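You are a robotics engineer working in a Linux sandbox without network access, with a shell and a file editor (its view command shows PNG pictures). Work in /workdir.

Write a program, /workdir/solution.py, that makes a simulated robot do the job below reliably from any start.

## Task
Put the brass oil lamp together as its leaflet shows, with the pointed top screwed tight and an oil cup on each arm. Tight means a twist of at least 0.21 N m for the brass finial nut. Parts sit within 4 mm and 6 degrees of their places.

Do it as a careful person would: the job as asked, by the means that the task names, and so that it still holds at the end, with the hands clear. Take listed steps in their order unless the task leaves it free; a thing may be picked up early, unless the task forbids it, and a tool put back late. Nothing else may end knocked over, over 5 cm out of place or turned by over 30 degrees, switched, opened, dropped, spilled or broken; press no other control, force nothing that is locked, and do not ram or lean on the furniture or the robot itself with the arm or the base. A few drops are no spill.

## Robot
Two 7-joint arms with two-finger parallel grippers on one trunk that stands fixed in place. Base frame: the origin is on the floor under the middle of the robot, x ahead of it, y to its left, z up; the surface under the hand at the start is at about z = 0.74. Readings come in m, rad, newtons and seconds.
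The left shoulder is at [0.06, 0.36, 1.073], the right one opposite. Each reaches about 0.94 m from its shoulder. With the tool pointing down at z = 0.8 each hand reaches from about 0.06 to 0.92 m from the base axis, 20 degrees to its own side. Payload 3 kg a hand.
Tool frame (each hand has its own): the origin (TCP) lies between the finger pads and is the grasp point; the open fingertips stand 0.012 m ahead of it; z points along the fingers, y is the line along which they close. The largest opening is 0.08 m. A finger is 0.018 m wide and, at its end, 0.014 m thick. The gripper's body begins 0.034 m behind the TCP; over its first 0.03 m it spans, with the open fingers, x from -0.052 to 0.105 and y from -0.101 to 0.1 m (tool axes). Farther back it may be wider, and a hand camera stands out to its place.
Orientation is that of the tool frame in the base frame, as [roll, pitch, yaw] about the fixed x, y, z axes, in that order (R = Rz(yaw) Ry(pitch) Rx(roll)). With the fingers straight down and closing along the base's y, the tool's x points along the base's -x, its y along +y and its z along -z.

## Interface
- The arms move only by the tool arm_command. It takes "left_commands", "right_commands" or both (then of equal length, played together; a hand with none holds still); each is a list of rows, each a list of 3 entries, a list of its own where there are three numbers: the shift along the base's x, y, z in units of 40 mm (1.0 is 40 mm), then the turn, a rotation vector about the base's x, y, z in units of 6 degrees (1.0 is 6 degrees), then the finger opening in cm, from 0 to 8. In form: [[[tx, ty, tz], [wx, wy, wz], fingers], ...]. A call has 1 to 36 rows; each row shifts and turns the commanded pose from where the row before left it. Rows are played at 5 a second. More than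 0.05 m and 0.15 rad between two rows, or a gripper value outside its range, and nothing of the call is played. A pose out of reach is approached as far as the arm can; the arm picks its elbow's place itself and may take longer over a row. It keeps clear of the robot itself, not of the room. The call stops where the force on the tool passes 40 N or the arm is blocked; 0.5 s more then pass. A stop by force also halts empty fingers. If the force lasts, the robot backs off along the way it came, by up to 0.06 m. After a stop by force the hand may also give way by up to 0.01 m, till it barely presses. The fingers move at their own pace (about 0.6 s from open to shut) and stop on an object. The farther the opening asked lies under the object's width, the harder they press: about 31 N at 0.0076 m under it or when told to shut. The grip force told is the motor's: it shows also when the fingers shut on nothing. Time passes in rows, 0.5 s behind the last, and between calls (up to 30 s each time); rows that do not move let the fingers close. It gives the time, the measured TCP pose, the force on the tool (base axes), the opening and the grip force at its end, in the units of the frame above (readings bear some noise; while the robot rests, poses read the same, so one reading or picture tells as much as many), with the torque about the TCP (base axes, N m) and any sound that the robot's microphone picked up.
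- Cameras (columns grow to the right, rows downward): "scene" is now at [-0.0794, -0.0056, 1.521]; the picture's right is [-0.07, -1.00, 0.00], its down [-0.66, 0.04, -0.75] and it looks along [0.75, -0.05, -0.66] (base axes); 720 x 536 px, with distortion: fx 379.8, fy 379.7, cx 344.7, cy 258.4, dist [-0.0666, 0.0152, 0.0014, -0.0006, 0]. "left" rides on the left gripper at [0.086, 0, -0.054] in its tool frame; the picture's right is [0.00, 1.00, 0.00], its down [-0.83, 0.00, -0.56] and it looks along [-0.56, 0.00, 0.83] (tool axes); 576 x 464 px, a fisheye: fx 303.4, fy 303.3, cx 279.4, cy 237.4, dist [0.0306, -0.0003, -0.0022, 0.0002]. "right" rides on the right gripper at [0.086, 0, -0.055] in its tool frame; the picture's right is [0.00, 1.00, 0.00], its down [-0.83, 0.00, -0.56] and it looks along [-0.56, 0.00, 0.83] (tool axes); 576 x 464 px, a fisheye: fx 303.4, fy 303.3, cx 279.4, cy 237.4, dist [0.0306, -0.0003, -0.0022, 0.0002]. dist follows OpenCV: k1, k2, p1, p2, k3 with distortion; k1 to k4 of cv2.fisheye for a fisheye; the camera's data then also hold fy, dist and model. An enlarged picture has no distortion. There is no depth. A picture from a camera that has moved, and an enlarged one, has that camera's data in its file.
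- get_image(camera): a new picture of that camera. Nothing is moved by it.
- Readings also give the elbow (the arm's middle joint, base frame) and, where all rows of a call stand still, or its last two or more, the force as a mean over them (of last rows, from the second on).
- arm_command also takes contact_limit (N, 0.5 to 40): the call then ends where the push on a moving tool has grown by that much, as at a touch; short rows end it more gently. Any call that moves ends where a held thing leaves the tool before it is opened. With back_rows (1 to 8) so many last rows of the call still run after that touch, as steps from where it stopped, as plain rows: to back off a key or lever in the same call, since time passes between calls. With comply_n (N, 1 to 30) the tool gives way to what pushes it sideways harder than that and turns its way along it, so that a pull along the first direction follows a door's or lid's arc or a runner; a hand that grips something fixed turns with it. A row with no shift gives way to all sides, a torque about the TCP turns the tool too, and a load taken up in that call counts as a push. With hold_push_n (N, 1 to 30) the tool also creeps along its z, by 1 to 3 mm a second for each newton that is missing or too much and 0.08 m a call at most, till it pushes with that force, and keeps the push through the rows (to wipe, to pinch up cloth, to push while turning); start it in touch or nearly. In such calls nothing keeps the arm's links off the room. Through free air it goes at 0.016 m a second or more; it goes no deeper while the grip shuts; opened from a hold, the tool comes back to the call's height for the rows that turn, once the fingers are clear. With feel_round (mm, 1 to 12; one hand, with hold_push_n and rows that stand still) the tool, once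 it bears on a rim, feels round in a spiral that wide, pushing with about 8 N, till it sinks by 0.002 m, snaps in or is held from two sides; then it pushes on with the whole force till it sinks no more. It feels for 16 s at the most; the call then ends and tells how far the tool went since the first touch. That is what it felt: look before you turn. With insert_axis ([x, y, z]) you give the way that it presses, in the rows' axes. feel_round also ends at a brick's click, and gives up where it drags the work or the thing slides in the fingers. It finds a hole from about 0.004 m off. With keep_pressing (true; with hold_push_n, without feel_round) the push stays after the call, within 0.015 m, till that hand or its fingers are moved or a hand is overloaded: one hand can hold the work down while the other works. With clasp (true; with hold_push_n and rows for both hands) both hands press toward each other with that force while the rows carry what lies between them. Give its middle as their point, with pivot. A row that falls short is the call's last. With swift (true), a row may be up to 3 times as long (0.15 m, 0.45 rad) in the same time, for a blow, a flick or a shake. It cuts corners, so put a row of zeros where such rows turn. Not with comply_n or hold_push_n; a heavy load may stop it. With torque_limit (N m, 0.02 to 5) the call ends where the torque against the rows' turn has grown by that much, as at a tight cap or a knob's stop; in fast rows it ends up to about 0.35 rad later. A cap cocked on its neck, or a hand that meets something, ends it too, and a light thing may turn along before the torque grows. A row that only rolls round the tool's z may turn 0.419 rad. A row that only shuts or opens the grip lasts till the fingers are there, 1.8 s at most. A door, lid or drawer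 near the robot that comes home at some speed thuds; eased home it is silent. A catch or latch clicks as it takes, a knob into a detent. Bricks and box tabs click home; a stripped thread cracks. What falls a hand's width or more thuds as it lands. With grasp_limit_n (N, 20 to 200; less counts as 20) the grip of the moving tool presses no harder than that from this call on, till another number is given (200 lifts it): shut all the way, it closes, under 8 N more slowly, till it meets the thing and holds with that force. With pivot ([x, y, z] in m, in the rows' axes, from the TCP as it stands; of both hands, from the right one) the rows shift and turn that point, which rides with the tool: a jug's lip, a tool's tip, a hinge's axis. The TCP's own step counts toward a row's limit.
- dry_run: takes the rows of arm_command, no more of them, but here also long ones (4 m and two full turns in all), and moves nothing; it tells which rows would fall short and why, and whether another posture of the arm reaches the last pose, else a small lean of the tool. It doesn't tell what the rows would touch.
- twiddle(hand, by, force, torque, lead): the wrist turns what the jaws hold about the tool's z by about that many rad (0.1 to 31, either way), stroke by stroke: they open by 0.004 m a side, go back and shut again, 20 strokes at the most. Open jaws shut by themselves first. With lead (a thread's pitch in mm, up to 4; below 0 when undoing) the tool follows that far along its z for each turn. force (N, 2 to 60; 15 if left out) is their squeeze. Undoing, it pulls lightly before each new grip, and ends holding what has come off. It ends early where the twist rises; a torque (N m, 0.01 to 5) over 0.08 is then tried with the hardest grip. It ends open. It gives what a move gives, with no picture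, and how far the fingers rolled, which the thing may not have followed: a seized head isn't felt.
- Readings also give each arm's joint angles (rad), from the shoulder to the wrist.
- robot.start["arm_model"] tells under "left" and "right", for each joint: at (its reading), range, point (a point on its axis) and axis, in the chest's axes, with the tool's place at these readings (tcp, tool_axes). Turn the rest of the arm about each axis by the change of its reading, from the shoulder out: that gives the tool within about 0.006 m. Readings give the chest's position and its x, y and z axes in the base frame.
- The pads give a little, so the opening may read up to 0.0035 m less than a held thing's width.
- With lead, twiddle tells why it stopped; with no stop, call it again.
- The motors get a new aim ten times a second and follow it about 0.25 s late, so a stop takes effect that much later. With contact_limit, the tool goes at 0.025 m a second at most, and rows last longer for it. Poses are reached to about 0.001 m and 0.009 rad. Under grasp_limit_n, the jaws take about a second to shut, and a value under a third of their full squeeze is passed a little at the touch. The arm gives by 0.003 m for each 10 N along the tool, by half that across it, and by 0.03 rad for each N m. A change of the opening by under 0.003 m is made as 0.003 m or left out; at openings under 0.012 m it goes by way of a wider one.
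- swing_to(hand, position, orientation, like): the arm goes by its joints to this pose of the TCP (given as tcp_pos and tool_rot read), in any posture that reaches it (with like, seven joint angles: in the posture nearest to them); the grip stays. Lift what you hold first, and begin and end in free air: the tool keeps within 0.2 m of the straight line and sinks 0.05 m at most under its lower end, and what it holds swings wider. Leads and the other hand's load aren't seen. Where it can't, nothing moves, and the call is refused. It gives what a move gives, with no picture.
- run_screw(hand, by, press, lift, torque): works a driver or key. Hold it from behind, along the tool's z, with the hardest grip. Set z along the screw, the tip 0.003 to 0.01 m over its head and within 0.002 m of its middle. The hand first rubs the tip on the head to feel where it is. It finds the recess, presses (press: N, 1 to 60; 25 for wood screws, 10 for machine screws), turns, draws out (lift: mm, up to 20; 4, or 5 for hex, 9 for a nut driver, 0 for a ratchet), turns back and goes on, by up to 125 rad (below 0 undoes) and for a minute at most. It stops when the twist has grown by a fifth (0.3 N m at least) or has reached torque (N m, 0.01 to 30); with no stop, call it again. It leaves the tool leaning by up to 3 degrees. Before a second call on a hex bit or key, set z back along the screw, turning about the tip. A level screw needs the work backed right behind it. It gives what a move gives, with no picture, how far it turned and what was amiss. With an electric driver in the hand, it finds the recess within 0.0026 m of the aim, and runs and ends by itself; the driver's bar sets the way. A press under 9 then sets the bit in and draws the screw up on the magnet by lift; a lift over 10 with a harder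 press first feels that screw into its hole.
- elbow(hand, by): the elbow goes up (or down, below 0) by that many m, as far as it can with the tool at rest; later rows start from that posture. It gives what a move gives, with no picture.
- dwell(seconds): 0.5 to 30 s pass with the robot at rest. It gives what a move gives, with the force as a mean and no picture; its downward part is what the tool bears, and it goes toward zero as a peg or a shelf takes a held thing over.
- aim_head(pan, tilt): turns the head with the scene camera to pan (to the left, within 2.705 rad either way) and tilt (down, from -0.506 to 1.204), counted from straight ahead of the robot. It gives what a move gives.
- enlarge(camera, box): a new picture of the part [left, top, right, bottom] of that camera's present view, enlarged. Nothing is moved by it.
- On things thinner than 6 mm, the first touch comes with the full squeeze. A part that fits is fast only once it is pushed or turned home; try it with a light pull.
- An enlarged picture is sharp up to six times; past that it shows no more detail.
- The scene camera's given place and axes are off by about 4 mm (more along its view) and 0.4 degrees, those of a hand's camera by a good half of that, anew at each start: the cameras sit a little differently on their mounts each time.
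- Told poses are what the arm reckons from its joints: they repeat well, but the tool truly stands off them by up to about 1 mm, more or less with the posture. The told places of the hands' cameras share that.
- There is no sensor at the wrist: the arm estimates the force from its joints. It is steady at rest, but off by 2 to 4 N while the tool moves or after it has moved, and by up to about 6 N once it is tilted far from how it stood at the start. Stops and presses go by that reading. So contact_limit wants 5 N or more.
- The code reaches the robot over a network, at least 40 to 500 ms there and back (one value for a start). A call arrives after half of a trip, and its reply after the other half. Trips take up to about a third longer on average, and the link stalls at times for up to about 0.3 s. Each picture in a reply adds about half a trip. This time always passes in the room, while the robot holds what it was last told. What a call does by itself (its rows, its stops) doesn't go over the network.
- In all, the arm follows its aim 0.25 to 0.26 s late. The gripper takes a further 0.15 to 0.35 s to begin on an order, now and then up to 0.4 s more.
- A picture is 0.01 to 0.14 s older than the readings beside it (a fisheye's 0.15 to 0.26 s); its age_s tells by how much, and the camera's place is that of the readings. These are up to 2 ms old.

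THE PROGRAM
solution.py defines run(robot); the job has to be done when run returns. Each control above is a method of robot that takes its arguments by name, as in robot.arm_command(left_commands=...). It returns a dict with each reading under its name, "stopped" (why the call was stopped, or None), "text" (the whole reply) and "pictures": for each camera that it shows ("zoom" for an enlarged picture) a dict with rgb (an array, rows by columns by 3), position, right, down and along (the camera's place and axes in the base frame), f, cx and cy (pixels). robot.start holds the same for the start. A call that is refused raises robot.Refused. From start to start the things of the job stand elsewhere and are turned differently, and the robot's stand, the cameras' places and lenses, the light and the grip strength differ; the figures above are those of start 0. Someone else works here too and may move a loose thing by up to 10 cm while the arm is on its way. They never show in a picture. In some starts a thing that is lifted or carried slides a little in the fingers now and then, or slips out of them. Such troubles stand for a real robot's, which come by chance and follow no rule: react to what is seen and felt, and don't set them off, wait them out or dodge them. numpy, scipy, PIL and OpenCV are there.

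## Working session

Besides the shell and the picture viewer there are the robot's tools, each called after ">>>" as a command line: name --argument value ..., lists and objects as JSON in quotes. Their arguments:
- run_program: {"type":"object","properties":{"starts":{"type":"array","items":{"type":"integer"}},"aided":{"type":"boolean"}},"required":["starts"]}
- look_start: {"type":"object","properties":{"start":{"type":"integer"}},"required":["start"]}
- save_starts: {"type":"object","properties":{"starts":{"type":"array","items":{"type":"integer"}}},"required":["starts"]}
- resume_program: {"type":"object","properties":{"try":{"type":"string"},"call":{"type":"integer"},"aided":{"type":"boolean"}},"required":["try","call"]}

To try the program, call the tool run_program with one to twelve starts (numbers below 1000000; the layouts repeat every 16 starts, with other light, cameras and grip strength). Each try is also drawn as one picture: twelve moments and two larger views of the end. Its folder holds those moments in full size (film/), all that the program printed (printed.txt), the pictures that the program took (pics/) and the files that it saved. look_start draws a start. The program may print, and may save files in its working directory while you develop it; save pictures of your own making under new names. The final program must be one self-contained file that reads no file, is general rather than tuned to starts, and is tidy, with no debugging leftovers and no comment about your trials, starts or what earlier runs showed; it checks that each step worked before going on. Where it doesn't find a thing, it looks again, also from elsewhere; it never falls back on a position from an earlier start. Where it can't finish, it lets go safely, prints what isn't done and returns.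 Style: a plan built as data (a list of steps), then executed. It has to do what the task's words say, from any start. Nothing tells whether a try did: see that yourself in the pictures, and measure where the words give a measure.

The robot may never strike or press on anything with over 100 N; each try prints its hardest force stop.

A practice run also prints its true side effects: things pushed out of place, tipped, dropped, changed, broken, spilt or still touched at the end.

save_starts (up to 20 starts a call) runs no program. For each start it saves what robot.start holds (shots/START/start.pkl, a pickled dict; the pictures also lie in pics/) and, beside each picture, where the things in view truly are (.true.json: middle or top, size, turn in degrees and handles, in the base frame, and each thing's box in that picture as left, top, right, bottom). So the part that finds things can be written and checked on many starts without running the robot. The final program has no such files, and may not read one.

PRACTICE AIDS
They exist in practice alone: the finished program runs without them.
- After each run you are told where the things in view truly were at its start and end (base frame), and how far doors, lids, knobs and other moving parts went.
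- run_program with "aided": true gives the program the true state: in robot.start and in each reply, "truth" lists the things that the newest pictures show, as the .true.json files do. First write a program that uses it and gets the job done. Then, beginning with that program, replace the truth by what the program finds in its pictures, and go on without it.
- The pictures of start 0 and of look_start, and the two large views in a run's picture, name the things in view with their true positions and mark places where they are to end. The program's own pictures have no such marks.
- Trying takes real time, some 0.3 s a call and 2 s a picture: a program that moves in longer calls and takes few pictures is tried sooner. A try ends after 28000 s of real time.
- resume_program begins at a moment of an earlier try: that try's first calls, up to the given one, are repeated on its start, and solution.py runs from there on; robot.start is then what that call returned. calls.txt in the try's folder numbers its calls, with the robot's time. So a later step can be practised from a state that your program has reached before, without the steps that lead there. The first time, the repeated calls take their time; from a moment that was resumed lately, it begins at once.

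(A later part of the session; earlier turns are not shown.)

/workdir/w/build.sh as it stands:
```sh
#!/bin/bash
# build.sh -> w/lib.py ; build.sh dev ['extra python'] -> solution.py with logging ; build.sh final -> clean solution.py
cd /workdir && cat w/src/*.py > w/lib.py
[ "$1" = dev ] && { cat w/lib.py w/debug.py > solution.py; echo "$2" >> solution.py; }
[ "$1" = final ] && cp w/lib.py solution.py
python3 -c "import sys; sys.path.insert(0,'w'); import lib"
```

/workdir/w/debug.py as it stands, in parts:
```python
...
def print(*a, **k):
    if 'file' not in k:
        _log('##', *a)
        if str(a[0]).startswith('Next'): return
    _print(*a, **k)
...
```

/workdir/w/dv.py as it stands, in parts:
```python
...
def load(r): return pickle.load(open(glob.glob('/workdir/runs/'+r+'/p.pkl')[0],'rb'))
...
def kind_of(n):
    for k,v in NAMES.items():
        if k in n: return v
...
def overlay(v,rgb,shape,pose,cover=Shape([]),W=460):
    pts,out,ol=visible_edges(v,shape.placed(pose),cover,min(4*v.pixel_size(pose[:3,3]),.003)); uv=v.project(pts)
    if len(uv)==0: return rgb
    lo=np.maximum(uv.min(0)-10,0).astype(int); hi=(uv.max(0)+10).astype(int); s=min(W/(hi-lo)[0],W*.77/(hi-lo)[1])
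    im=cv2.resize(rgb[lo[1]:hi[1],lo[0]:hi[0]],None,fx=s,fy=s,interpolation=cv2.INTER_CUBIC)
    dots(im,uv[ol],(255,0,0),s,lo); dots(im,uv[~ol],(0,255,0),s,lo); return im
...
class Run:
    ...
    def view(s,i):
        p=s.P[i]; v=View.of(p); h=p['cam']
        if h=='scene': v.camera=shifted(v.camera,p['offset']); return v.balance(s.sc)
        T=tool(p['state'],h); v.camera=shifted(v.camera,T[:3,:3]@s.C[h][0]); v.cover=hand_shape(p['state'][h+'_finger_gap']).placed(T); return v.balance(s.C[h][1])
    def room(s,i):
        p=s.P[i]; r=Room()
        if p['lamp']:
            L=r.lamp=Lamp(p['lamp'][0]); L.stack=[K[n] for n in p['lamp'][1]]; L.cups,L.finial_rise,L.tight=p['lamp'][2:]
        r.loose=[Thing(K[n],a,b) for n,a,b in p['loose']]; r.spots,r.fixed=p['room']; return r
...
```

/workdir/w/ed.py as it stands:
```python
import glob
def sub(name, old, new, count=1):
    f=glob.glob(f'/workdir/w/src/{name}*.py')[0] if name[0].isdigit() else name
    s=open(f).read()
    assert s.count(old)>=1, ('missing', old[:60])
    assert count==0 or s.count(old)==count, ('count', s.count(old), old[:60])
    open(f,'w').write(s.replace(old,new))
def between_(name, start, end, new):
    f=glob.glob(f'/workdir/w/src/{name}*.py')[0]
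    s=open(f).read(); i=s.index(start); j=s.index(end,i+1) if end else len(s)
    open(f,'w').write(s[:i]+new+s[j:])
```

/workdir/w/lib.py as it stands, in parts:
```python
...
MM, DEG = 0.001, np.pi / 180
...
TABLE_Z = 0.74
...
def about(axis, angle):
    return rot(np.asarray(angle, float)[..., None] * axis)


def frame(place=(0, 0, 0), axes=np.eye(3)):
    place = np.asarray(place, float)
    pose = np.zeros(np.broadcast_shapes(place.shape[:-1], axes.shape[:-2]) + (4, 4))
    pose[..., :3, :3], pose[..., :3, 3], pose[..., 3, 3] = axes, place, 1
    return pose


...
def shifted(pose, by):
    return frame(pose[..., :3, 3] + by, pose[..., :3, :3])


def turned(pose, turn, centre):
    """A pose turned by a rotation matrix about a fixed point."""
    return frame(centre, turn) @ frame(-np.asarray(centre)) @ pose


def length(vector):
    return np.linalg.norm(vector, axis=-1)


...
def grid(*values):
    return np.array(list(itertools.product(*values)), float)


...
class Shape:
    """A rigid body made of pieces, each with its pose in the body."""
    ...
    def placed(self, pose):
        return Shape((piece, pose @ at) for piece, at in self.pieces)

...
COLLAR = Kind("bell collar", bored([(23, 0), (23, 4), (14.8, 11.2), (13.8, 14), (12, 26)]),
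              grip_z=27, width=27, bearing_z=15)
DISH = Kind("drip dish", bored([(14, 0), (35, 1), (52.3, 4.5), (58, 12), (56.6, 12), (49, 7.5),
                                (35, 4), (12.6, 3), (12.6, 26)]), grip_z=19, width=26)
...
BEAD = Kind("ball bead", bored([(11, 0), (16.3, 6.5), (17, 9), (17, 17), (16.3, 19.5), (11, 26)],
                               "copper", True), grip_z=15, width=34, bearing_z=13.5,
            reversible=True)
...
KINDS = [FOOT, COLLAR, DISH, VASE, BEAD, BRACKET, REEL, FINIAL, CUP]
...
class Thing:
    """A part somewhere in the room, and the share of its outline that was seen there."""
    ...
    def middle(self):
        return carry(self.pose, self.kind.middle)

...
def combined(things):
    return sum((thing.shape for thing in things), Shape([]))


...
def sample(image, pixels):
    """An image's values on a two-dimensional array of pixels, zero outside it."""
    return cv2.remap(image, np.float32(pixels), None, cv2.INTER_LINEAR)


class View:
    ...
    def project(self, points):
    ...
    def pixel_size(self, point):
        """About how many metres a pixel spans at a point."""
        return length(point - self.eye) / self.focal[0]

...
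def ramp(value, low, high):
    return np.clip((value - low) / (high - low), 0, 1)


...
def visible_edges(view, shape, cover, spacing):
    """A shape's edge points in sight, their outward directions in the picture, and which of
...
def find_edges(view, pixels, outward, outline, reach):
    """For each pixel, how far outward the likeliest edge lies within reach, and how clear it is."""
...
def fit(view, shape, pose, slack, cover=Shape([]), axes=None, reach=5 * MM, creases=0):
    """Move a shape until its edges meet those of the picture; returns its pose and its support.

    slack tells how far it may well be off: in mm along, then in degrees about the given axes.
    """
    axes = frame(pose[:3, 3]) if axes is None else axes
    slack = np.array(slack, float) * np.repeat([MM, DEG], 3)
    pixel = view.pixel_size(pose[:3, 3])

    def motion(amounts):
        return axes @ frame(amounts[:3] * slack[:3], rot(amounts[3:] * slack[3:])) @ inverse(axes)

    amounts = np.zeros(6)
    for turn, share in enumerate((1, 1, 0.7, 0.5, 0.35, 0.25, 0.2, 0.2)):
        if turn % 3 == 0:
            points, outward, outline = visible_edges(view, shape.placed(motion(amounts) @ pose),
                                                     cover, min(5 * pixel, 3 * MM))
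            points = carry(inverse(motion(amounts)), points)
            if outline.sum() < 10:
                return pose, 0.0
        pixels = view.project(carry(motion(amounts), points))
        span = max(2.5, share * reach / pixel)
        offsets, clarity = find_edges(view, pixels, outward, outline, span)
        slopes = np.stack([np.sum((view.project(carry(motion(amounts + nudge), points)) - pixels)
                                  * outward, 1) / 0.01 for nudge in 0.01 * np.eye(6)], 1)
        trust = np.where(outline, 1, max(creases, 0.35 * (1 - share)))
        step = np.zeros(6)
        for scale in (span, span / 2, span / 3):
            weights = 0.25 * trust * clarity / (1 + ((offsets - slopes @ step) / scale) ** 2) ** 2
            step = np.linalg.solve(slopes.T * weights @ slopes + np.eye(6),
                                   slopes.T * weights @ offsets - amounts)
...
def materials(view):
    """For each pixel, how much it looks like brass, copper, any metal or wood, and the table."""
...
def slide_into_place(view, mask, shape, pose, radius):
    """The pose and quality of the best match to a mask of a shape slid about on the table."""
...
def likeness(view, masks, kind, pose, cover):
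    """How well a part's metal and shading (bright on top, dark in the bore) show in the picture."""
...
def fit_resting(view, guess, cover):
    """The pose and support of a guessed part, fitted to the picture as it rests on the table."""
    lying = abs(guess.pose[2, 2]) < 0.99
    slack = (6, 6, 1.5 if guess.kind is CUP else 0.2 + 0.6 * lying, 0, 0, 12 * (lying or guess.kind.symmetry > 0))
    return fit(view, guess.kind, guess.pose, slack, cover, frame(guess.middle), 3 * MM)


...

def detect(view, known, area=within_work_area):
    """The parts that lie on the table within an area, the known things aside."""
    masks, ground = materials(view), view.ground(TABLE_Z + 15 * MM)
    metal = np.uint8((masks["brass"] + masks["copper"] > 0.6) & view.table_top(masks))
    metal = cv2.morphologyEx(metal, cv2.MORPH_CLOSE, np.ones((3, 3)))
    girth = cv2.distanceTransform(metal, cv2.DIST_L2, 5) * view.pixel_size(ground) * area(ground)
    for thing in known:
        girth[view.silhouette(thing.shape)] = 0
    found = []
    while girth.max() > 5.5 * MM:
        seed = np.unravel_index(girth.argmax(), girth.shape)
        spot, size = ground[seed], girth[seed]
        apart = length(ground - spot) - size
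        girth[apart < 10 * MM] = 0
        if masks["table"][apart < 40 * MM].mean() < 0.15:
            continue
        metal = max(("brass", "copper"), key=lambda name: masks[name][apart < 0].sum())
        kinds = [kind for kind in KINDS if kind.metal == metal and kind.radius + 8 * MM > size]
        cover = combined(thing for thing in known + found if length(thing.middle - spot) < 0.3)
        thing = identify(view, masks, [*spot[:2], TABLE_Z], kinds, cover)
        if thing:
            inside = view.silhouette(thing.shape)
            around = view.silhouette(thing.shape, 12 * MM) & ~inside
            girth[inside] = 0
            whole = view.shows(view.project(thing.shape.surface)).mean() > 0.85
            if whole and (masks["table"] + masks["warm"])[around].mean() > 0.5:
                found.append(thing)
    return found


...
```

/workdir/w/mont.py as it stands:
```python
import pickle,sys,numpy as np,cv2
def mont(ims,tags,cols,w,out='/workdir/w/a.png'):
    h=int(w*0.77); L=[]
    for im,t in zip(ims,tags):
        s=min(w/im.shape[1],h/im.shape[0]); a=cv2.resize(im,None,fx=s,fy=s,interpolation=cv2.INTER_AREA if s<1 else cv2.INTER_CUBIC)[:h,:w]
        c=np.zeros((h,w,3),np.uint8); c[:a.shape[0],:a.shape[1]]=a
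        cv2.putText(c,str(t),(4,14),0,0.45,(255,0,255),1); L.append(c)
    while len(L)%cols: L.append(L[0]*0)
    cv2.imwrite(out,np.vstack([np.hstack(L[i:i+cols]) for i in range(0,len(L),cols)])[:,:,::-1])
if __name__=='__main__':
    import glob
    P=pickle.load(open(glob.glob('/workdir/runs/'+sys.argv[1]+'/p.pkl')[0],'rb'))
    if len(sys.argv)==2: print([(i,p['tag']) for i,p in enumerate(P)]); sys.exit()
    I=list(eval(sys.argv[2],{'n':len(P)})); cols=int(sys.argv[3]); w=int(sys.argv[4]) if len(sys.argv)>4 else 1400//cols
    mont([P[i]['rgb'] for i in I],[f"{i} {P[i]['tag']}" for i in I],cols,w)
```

```bash
cd /workdir; for s in 10 200; do echo == $s; sed -n '/DROPPED/,$p' runs/026_start$s/log.txt | grep -E 'DROPPED|PICK|found|##|DRAW|SET_DOWN|shut|load|better' | sed -E 's/(oil cup|drip dish|vase stem|ball bead|reel stem|finial[^ ]*( az[^ ]*)?|bracket) \[[^]]*\] [0-9.]+;? ?//g' | grep -v 'found $' | cut -c1-150 | head -26; done
```

```text
== 10
  49.0 c20 p4 DROPPED bell collar (0.8058 -0.0323 1.0295 y-60 t34.0)
  49.0 c20 p4 ## Setback: dropped.
  59.0 c28 p7   found bell collar(z-0.4 az120) [0.814 0.028] 0.54; 
  59.0 c29 p8   found bell collar(z-0.4 az120) [0.814 0.028] 0.46; 
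  59.0 c29 p8 ## Next: put the bell collar on the rod.
  59.0 c29 p8   better_stands [[ 0.738 -0.1    0.74 ] [ 0.738 -0.088  0.74 ] [ 0.75  -0.138  0.74 ] [ 0.763 -0.125  0.74 ] [ 0.75  -0.088  0.74 ] [ 0.
  59.0 c29 p8 DRAW_LAMP 
  80.6 c33 p9   shut 0.0079 35.9 [-3.3  0.9 -0.6]
  86.6 c37 p10   better_stands []
  86.6 c37 p10 PICK bell collar left (0.7997 0.0349 0.7550 y36 t16.0) cost 14.0
 112.2 c48 p14   found bell collar(z-0.4 az120) [0.814 0.028] 0.54; 
 112.2 c49 p15   found bell collar(z-0.4 az120) [0.814 0.028] 0.46; 
 112.2 c49 p15   better_stands []
 112.2 c49 p15 PICK bell collar left (0.7995 0.0348 0.7550 y36 t16.0) cost 14.0
 138.6 c56 p19   found bell collar(z-0.4 az120) [0.814 0.029] 0.54; 
 138.6 c57 p20   found bell collar(z-0.4 az120) [0.814 0.028] 0.46; 
 138.6 c57 p20   better_stands []
 138.6 c57 p20 PICK bell collar left (0.7997 0.0349 0.7550 y36 t16.0) cost 14.0
 167.1 c64 p24   found bell collar(z-0.4 az120) [0.814 0.029] 0.54; 
 167.1 c65 p25   found bell collar(z-0.4 az120) [0.814 0.028] 0.46; 
 167.1 c65 p25   better_stands []
 167.1 c65 p25 PICK bell collar left (0.7997 0.0349 0.7550 y36 t16.0) cost 14.1
 193.1 c72 p29   found bell collar(z-0.4 az120) [0.814 0.029] 0.54; 
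 193.1 c73 p30   found bell collar(z-0.4 az120) [0.814 0.028] 0.46; 
 193.1 c73 p30   better_stands []
 193.1 c73 p30 PICK bell collar left (0.7997 0.0349 0.7550 y36 t16.0) cost 14.1
== 200
  52.3 c21 p5 DROPPED bell collar (0.8071 0.0201 1.0304 y-60 t33.7)
  52.3 c21 p5 ## Setback: dropped.
  60.6 c27 p8   found bell collar(z-0.4 az-88) [0.823 0.032] 0.55; 
  60.6 c28 p9   found bell collar(z-0.4 az-87) [0.823 0.032] 0.56; 
  60.6 c28 p9 ## Next: put the bell collar on the rod.
  60.6 c28 p9   better_stands [[ 0.7   -0.088  0.74 ] [ 0.713 -0.113  0.74 ] [ 0.725 -0.088  0.74 ] [ 0.738 -0.1    0.74 ] [ 0.625 -0.05   0.74 ] [ 0.
  60.6 c28 p9 DRAW_LAMP 
  87.2 c32 p10   shut 0.0078 41.2 [1.2 2.7 0.4]
  96.9 c36 p11 PICK bell collar left (0.8226 0.0321 0.7566 y93 t-30.0) cost 4.6
 111.8 c40 p12   found bell collar(z-0.4 az-121) [0.811 0.024] 0.44; 
 111.8 c40 p12   better_stands []
 111.8 c40 p12 PICK bell collar left (0.8106 0.0241 0.7550 y-24 t16.0) cost 0.6
 140.3 c51 p16   found bell collar(z-0.4 az-120) [0.81  0.025] 0.77; 
 140.3 c52 p17   found bell collar(z-0.4 az-119) [0.81  0.025] 0.79; 
 140.3 c52 p17   better_stands []
 140.3 c52 p17 PICK bell collar left (0.8100 0.0249 0.7550 y-24 t16.0) cost 0.5
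 171.5 c59 p21   found bell collar(z-0.4 az-120) [0.81  0.025] 0.78; 
 171.5 c60 p22   found bell collar(z-0.4 az-119) [0.81  0.025] 0.79; 
 171.5 c60 p22   better_stands []
 171.5 c60 p22 PICK bell collar left (0.8100 0.0249 0.7550 y-24 t16.0) cost 0.5
 201.9 c67 p26   found bell collar(z-0.4 az-120) [0.81  0.025] 0.78; 
 201.9 c68 p27   found bell collar(z-0.4 az-119) [0.81  0.025] 0.80; 
 201.9 c68 p27   better_stands []
 201.9 c68 p27 PICK bell collar left (0.8099 0.0249 0.7550 y-24 t16.0) cost 0.5
 234.1 c76 p31   found bell collar(z-0.4 az-120) [0.81  0.025] 0.77; 
 234.1 c77 p32   found bell collar(z-0.4 az-119) [0.81  0.025] 0.79; 
```

```bash
cd /workdir; for s in 201 203 105; do echo == $s; sed -n '/DROPPED drip/,$p' runs/026_start$s/log.txt | grep -E 'DROPPED|PICK|found|##|DRAW|SET_DOWN|shut|load|better' | sed -E 's/(oil cup|vase stem|ball bead|reel stem|finial[^ ]*( az[^ ]*)?|bracket) \[[^]]*\] [0-9.]+;? ?//g' | grep -v 'found $' | cut -c1-150 | head -14; done
```

```text
== 201
 166.3 c62 p17 DROPPED drip dish (0.6776 -0.0128 1.0221 y-45 t32.0)
 166.3 c62 p17 ## Setback: dropped.
 177.2 c70 p20   found drip dish [ 0.666 -0.032] 0.60; 
 177.2 c71 p21   found drip dish [ 0.667 -0.032] 0.62; 
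 177.2 c71 p21 ## Next: put the drip dish on the rod.
 177.2 c71 p21 PICK drip dish right (0.6667 -0.0321 0.7590 y15 t32.0) cost 1.4
 204.6 c78 p25   found drip dish [ 0.666 -0.032] 0.61; 
 204.6 c79 p26   found drip dish [ 0.667 -0.032] 0.61; 
 204.6 c79 p26 PICK drip dish right (0.6666 -0.0321 0.7590 y15 t32.0) cost 1.4
 230.8 c86 p30   found drip dish [ 0.666 -0.032] 0.59; 
 230.8 c87 p31   found drip dish [ 0.667 -0.032] 0.60; 
 230.8 c87 p31 PICK drip dish right (0.6665 -0.0321 0.7590 y15 t32.0) cost 1.4
 258.1 c96 p35   found drip dish [ 0.666 -0.032] 0.60; 
 258.1 c97 p36   found drip dish [ 0.667 -0.032] 0.61; 
== 203
 126.7 c52 p12 DROPPED drip dish (0.7325 0.0829 1.0226 y-45 t31.4)
 126.7 c52 p12 ## Setback: dropped.
 135.1 c60 p16 ## Next: put the drip dish on the rod.
 176.3 c67 p21   found oil cup(z0.7 az-156) [0.604 0.081] 0.43; 
 192.6 c70 p22   found oil cup(z0.7 az-159) [0.603 0.084] 0.52; 
 211.4 c73 p23   found drip dish [0.691 0.124] 0.48; oil cup(z0.7 az-157) [0.603 0.081] 0.52; 
 211.4 c73 p23   better_stands [[ 0.7   -0.025  0.74 ] [ 0.725 -0.013  0.74 ] [ 0.725 -0.     0.74 ] [ 0.75  -0.     0.74 ] [ 0.725  0.012  0.74 ] [ 0
 211.4 c73 p23 DRAW_LAMP 
 239.5 c78 p24   shut 0.0077 44.0 [ 1.1 -0.2  0.4]
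 249.6 c82 p25   better_stands []
 249.6 c82 p25 PICK drip dish left (0.6468 0.1384 0.7690 y310 t0.0) cost 10.8
 265.5 c86 p26   found drip dish [0.69  0.124] 0.35; oil cup(z0.7 az-158) [0.603 0.081] 0.49
 283.3 c88 p26 DRAW_NEARER 
 284.6 c89 p26 ## Setback: the hand finds no stance to draw the drip dish nearer.
== 105
 109.9 c45 p11 DROPPED drip dish (0.6789 -0.0114 1.0219 y-45 t31.9)
 109.9 c45 p11 ## Setback: dropped.
 120.5 c54 p15 ## Next: put the drip dish on the rod.
 285.4 c87 p27 ## Setback: the drip dish is nowhere to be seen.
 301.0 c94 p31   found oil cup(z0.7 az-149) [ 0.572 -0.189] 0.44; 
 301.0 c94 p31 ## Next: put the drip dish on the rod.
 314.5 c99 p35   found oil cup(z0.7 az-149) [ 0.572 -0.189] 0.44; 
 464.7 c125 p43 ## Setback: the drip dish is nowhere to be seen.
 481.4 c132 p47 ## Next: put the drip dish on the rod.
 497.0 c137 p51   found oil cup(z0.7 az-149) [ 0.572 -0.189] 0.44; 
 653.0 c161 p59 ## Setback: the drip dish is nowhere to be seen.
 667.7 c163 p59 ## Not done: put the drip dish on the rod; put the vase stem on the rod; put the ball bead on the rod; draw the lamp within easy reach
```

```bash
cd /workdir/w; cat > mm.py <<'E'
# mm.py cols run:pic ...
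from dv import *
cols=int(sys.argv[1]); ims=[]; C={}
for a in sys.argv[2:]:
    r,i=a.split(':'); P=C.setdefault(r,None) or load(r); C[r]=P
    im=cv2.resize(np.uint8(P[int(i)]['rgb']),(500,400)); cv2.putText(im,a+' '+P[int(i)]['tag'],(4,14),0,.45,(255,0,255)); ims.append(im)
while len(ims)%cols: ims.append(ims[0]*0)
cv2.imwrite('/workdir/w/a.png',np.vstack([np.hstack(ims[i:i+cols]) for i in range(0,len(ims),cols)])[...,::-1])
E
python3 mm.py 3 026_start10:11 026_start10:14 026_start200:13 026_start201:22 026_start201:25 026_start203:15 026_start203:26 026_start200:8 026_start200:12
```

```text
(no output)
```

View /workdir/w/a.png

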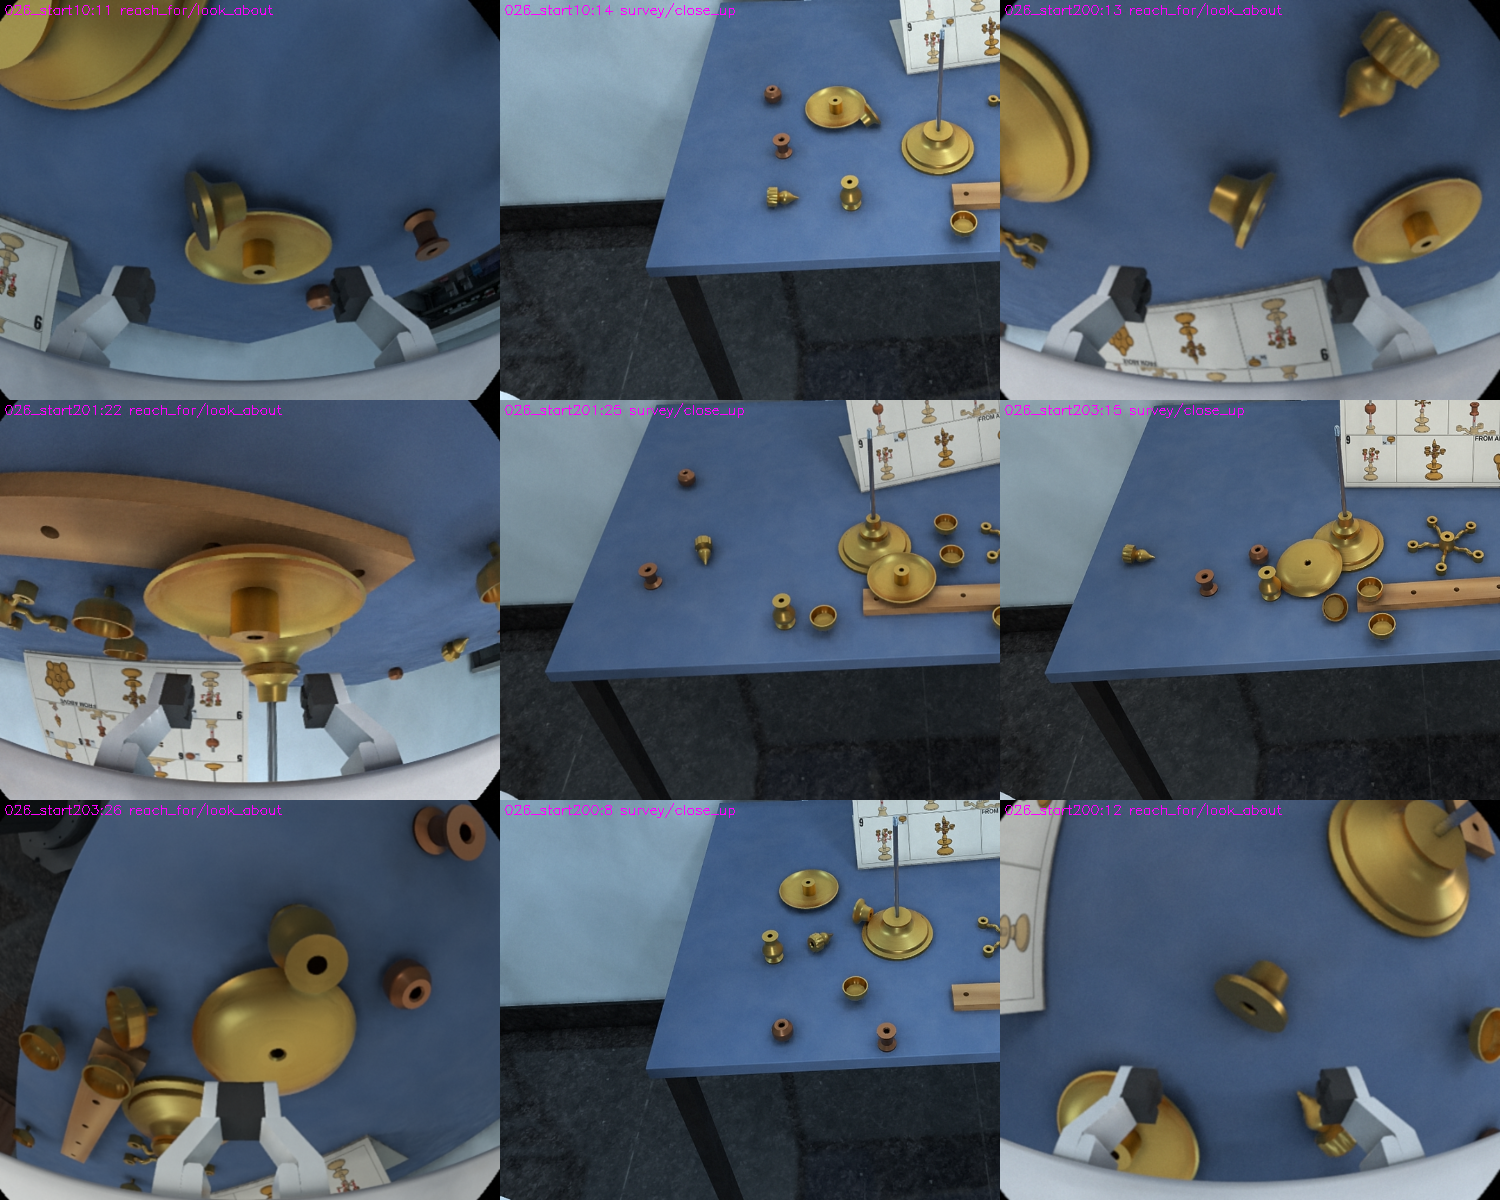

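```bash
cd /workdir/w; cat > t1.py <<'E'
from dv import *
ims=[]
for r,i,k in (('026_start10',11,COLLAR),('026_start200',13,COLLAR),('026_start201',22,DISH),('024_start10',46,BEAD)):
    R=Run(r); v=R.view(i); m=materials(v); room=R.room(i)
    t=[t for t in R.P[i]['state']['truth'] if kind_of(t['name']) is k][0]; print(r,i,t['centre'],t['tilt'])
    old=[x for x in room.loose if x.kind is k][0]
    for up in (0,.014):
        p,q=slide_into_place(v,m[k.metal],k,shifted(old.pose,Z*up),.024)
        p2,s=fit_resting(v,Thing(k,p),Shape([]))
        p3,s3=fit(v,k,p,(6,6,4,8,8,12),Shape([]),frame(Thing(k,p).middle),4*MM)
        print('  up',up,'q %.2f s %.2f lk %.2f'%(q,s,likeness(v,m,k,p2,Shape([]))),Thing(k,p2).middle.round(3),'| free %.2f lk %.2f'%(s3,likeness(v,m,k,p3,Shape([]))),Thing(k,p3).middle.round(3),np.degrees(np.arccos(p3[2,2])).round())
        if up==(.014 if k is DISH else 0):
            ims.append(np.vstack([cv2.resize(overlay(v,x,k,pp),(380,340)) for x,pp in ((R.P[i]['rgb'].copy(),p2),(R.P[i]['rgb'].copy(),p3),(np.uint8(255*np.dstack([m[k.metal]]*3)),p3))]))
cv2.imwrite('/workdir/w/a.png',np.hstack(ims)[...,::-1])
E
python3 t1.py
```

```text
026_start10 11 [0.81, 0.025, 0.756] 115
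  up 0 q 0.33 s 0.21 lk 0.66 [0.803 0.032 0.757] | free 0.26 lk 0.62 [0.808 0.025 0.757] 108.0
  up 0.014 q 0.37 s 0.22 lk 0.43 [0.807 0.042 0.771] | free 0.23 lk 0.42 [0.806 0.042 0.771] 116.0
026_start200 13 [0.811, 0.025, 0.756] 115
  up 0 q 0.53 s 0.45 lk 0.77 [0.81  0.024 0.756] | free 0.57 lk 0.81 [0.811 0.024 0.755] 114.0
  up 0.014 q 0.40 s 0.26 lk 0.39 [0.793 0.026 0.77 ] | free 0.23 lk 0.53 [0.799 0.031 0.769] 115.0
026_start201 22 [0.654, -0.03, 0.766] 2
  up 0 q 0.52 s 0.30 lk 0.62 [ 0.684 -0.036  0.753] | free 0.38 lk 0.70 [ 0.679 -0.035  0.752] 3.0
  up 0.014 q 0.55 s 0.33 lk 0.80 [ 0.654 -0.031  0.767] | free 0.56 lk 0.88 [ 0.654 -0.031  0.767] 3.0
024_start10 46 [0.922, 0.241, 0.755] 59
  up 0 q 0.96 s 0.49 lk 0.94 [0.919 0.24  0.756] | free 0.60 lk 0.97 [0.923 0.24  0.755] 50.0
  up 0.014 q 0.39 s 0.22 lk 0.64 [0.898 0.245 0.771] | free 0.20 lk 0.65 [0.898 0.246 0.77 ] 49.0
```

View /workdir/w/a.png

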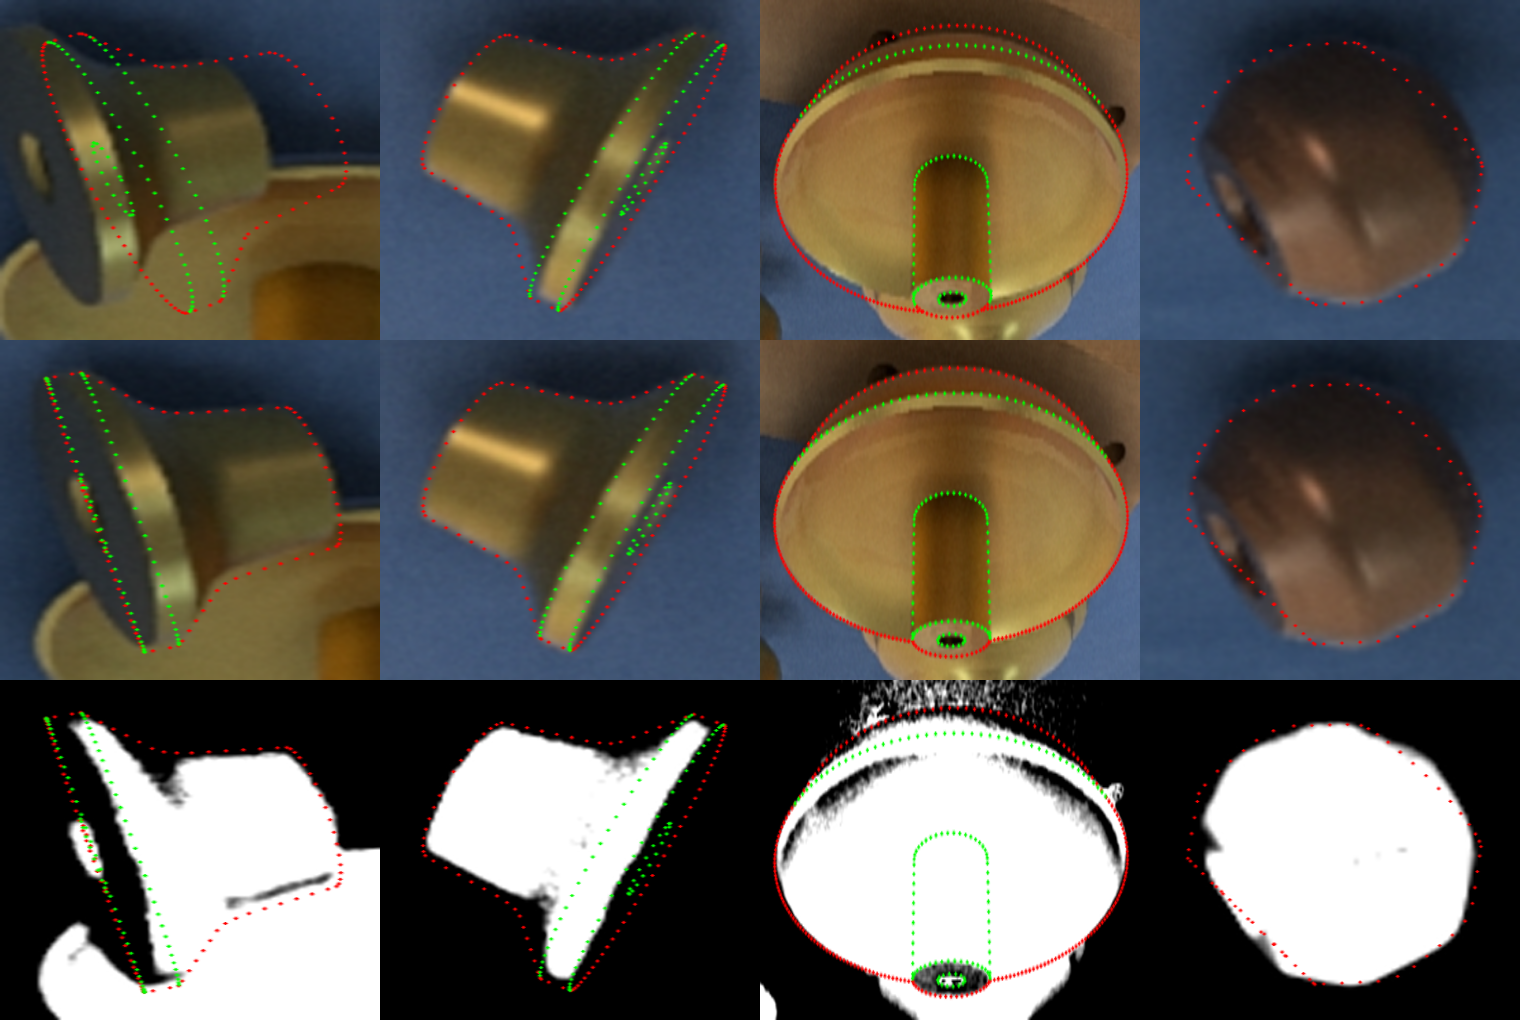

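```bash
cd /workdir/w; cat > e4.py <<'E'
from ed import *
sub('30',"find_edges(view, pixels, outward, outline, span)","find_edges(view, pixels, outward, outline & (creases < 1), span)")
sub('30','''    slack tells how far it may well be off: in mm along, then in degrees about the given axes.
''','''    slack tells how far it may well be off: in mm along, then in degrees about the given axes.
    creases is the weight of inner edges; at 1 all edges count alike, whatever their colours.
''')
sub('30','''def detect(view''','''def pick_out(view, thing, cover):
    """A known part fitted to a close picture by its edges, though it may lean on something or
    mirror the table; or None."""
    kind, steps, guesses = thing.kind, np.arange(-0.024, 0.025, 1.5 * MM), []
    shifts = grid(steps, steps, [0])
    turns = np.arange(-24, 25, 8) if kind.symmetry or abs(thing.pose[2, 2]) < 0.99 else [0]
    for rise, turn in grid([0, 7, 14], turns):
        pose = shifted(turned(thing.pose, about(Z, turn * DEG), thing.middle), Z * rise * MM)
        points, outward, _ = visible_edges(view, kind.placed(pose), cover, 3 * MM)
        if len(points) > 20:
            pixels = view.project(points + shifts[:, None])
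            margin = outward * MM / view.pixel_size(thing.middle)
            inner, outer = sample(view.rgb, pixels - margin), sample(view.rgb, pixels + margin)
            quality = ramp(length(outer - inner) / (length(outer + inner) + 0.3), 0.03, 0.15).mean(1)
            guesses.append(Thing(kind, shifted(pose, shifts[quality.argmax()]), quality.max()))
    fitted = [Thing(kind, *fit(view, kind, guess.pose, (4, 4, 3, 8, 8, 8), cover, frame(guess.middle),
                               3 * MM, creases=1))
              for guess in sorted(guesses, key=lambda guess: guess.support)[-5:]]
    return max((thing for thing in fitted if thing.support > 0.0), key=lambda thing: thing.support,
               default=None)


def detect(view''')
E
python3 e4.py; ./build.sh; cat > t1.py <<'E'
from dv import *
import time
ims=[]
for r,i,k in (('026_start10',11,COLLAR),('026_start200',13,COLLAR),('026_start200',12,COLLAR),('026_start201',22,DISH),('024_start10',46,BEAD),('026_start203',26,DISH)):
    R=Run(r); v=R.view(i); m=materials(v); room=R.room(i)
    t=[t for t in R.P[i]['state']['truth'] if kind_of(t['name']) is k][0]
    old=[x for x in room.loose if x.kind is k][0]
    cover=combined([x for x in room.loose+room.built if x is not old and length(x.middle-old.middle)<.2]); t0=time.time()
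    n=pick_out(v,old,cover)
    print(r,i,'tilt',t['tilt'],'sup %.2f lk %.2f'%(n.support,likeness(v,m,k,n.pose,cover)),((n.middle-t['centre'])*1000).round(1),np.degrees(np.arccos(n.pose[2,2])).round(),'%.1fs'%(time.time()-t0))
    ims.append(cv2.resize(overlay(v,R.P[i]['rgb'].copy(),k,n.pose),(260,230)))
    neg=[]
    for kk in KINDS[1:]:
        for rest in kk.rests:
            if kk is k and abs(rest[2,2]-old.pose[2,2])<.1: continue
            q=pick_out(v,Thing(kk,frame([*old.middle[:2],TABLE_Z],about(Z,1.))@rest),cover)
            if q: neg.append((round(float(q.support),2),round(float(likeness(v,m,kk,q.pose,cover)),2),kk.name[:4],round(float(rest[2,2]),1)))
    print('    neg',sorted(neg)[::-1][:4])
cv2.imwrite('/workdir/w/a.png',np.hstack(ims)[...,::-1])
E
python3 t1.py
```

```text
026_start10 11 tilt 115 sup 0.90 lk 0.74 [-0.5  0.  -0.8] 115.0 0.7s
    neg [(0.58, 0.18, 'ball', 0.6), (0.41, 0.46, 'oil ', 0.7), (0.4, 0.56, 'fini', -0.3), (0.36, 0.18, 'ball', 0.0)]
026_start200 13 tilt 115 sup 0.73 lk 0.87 [ 1.3 -3.1 -3.8] 111.0 0.8s
    neg [(0.49, 0.08, 'ball', 0.0), (0.47, 0.12, 'ball', 0.6), (0.35, 0.56, 'oil ', 0.7), (0.33, 0.57, 'fini', 1.0)]
026_start200 12 tilt 115 sup 0.87 lk 0.77 [-0.3 -0.8 -1. ] 115.0 0.7s
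    neg [(0.46, 0.09, 'fini', -0.3), (0.42, 0.37, 'fini', 1.0), (0.4, 0.01, 'ball', 0.0), (0.36, 0.06, 'reel', 1.0)]
026_start201 22 tilt 2 sup 0.87 lk 0.88 [ 0.2 -1.3  0.6] 3.0 0.3s
    neg [(0.4, 0.41, 'oil ', 1.0), (0.4, 0.02, 'ball', 0.0), (0.38, 0.64, 'bell', 1.0), (0.38, 0.45, 'vase', -1.0)]
024_start10 46 tilt 59 sup 0.80 lk 0.94 [ 0.6 -0.8 -0.3] 59.0 0.4s
    neg [(0.53, 0.84, 'ball', 0.0), (0.44, 0.0, 'vase', -1.0), (0.42, 0.0, 'fini', -0.3), (0.41, 0.65, 'ball', 1.0)]
026_start203 26 tilt 180 sup 0.47 lk 0.56 [ 1.2 -0.1  0.9] 4.0 0.2s
    neg [(0.45, 0.0, 'ball', 0.6), (0.3, 0.09, 'oil ', 0.7), (0.23, 0.09, 'ball', 0.0), (0.21, 0.72, 'fini', -0.3)]
```

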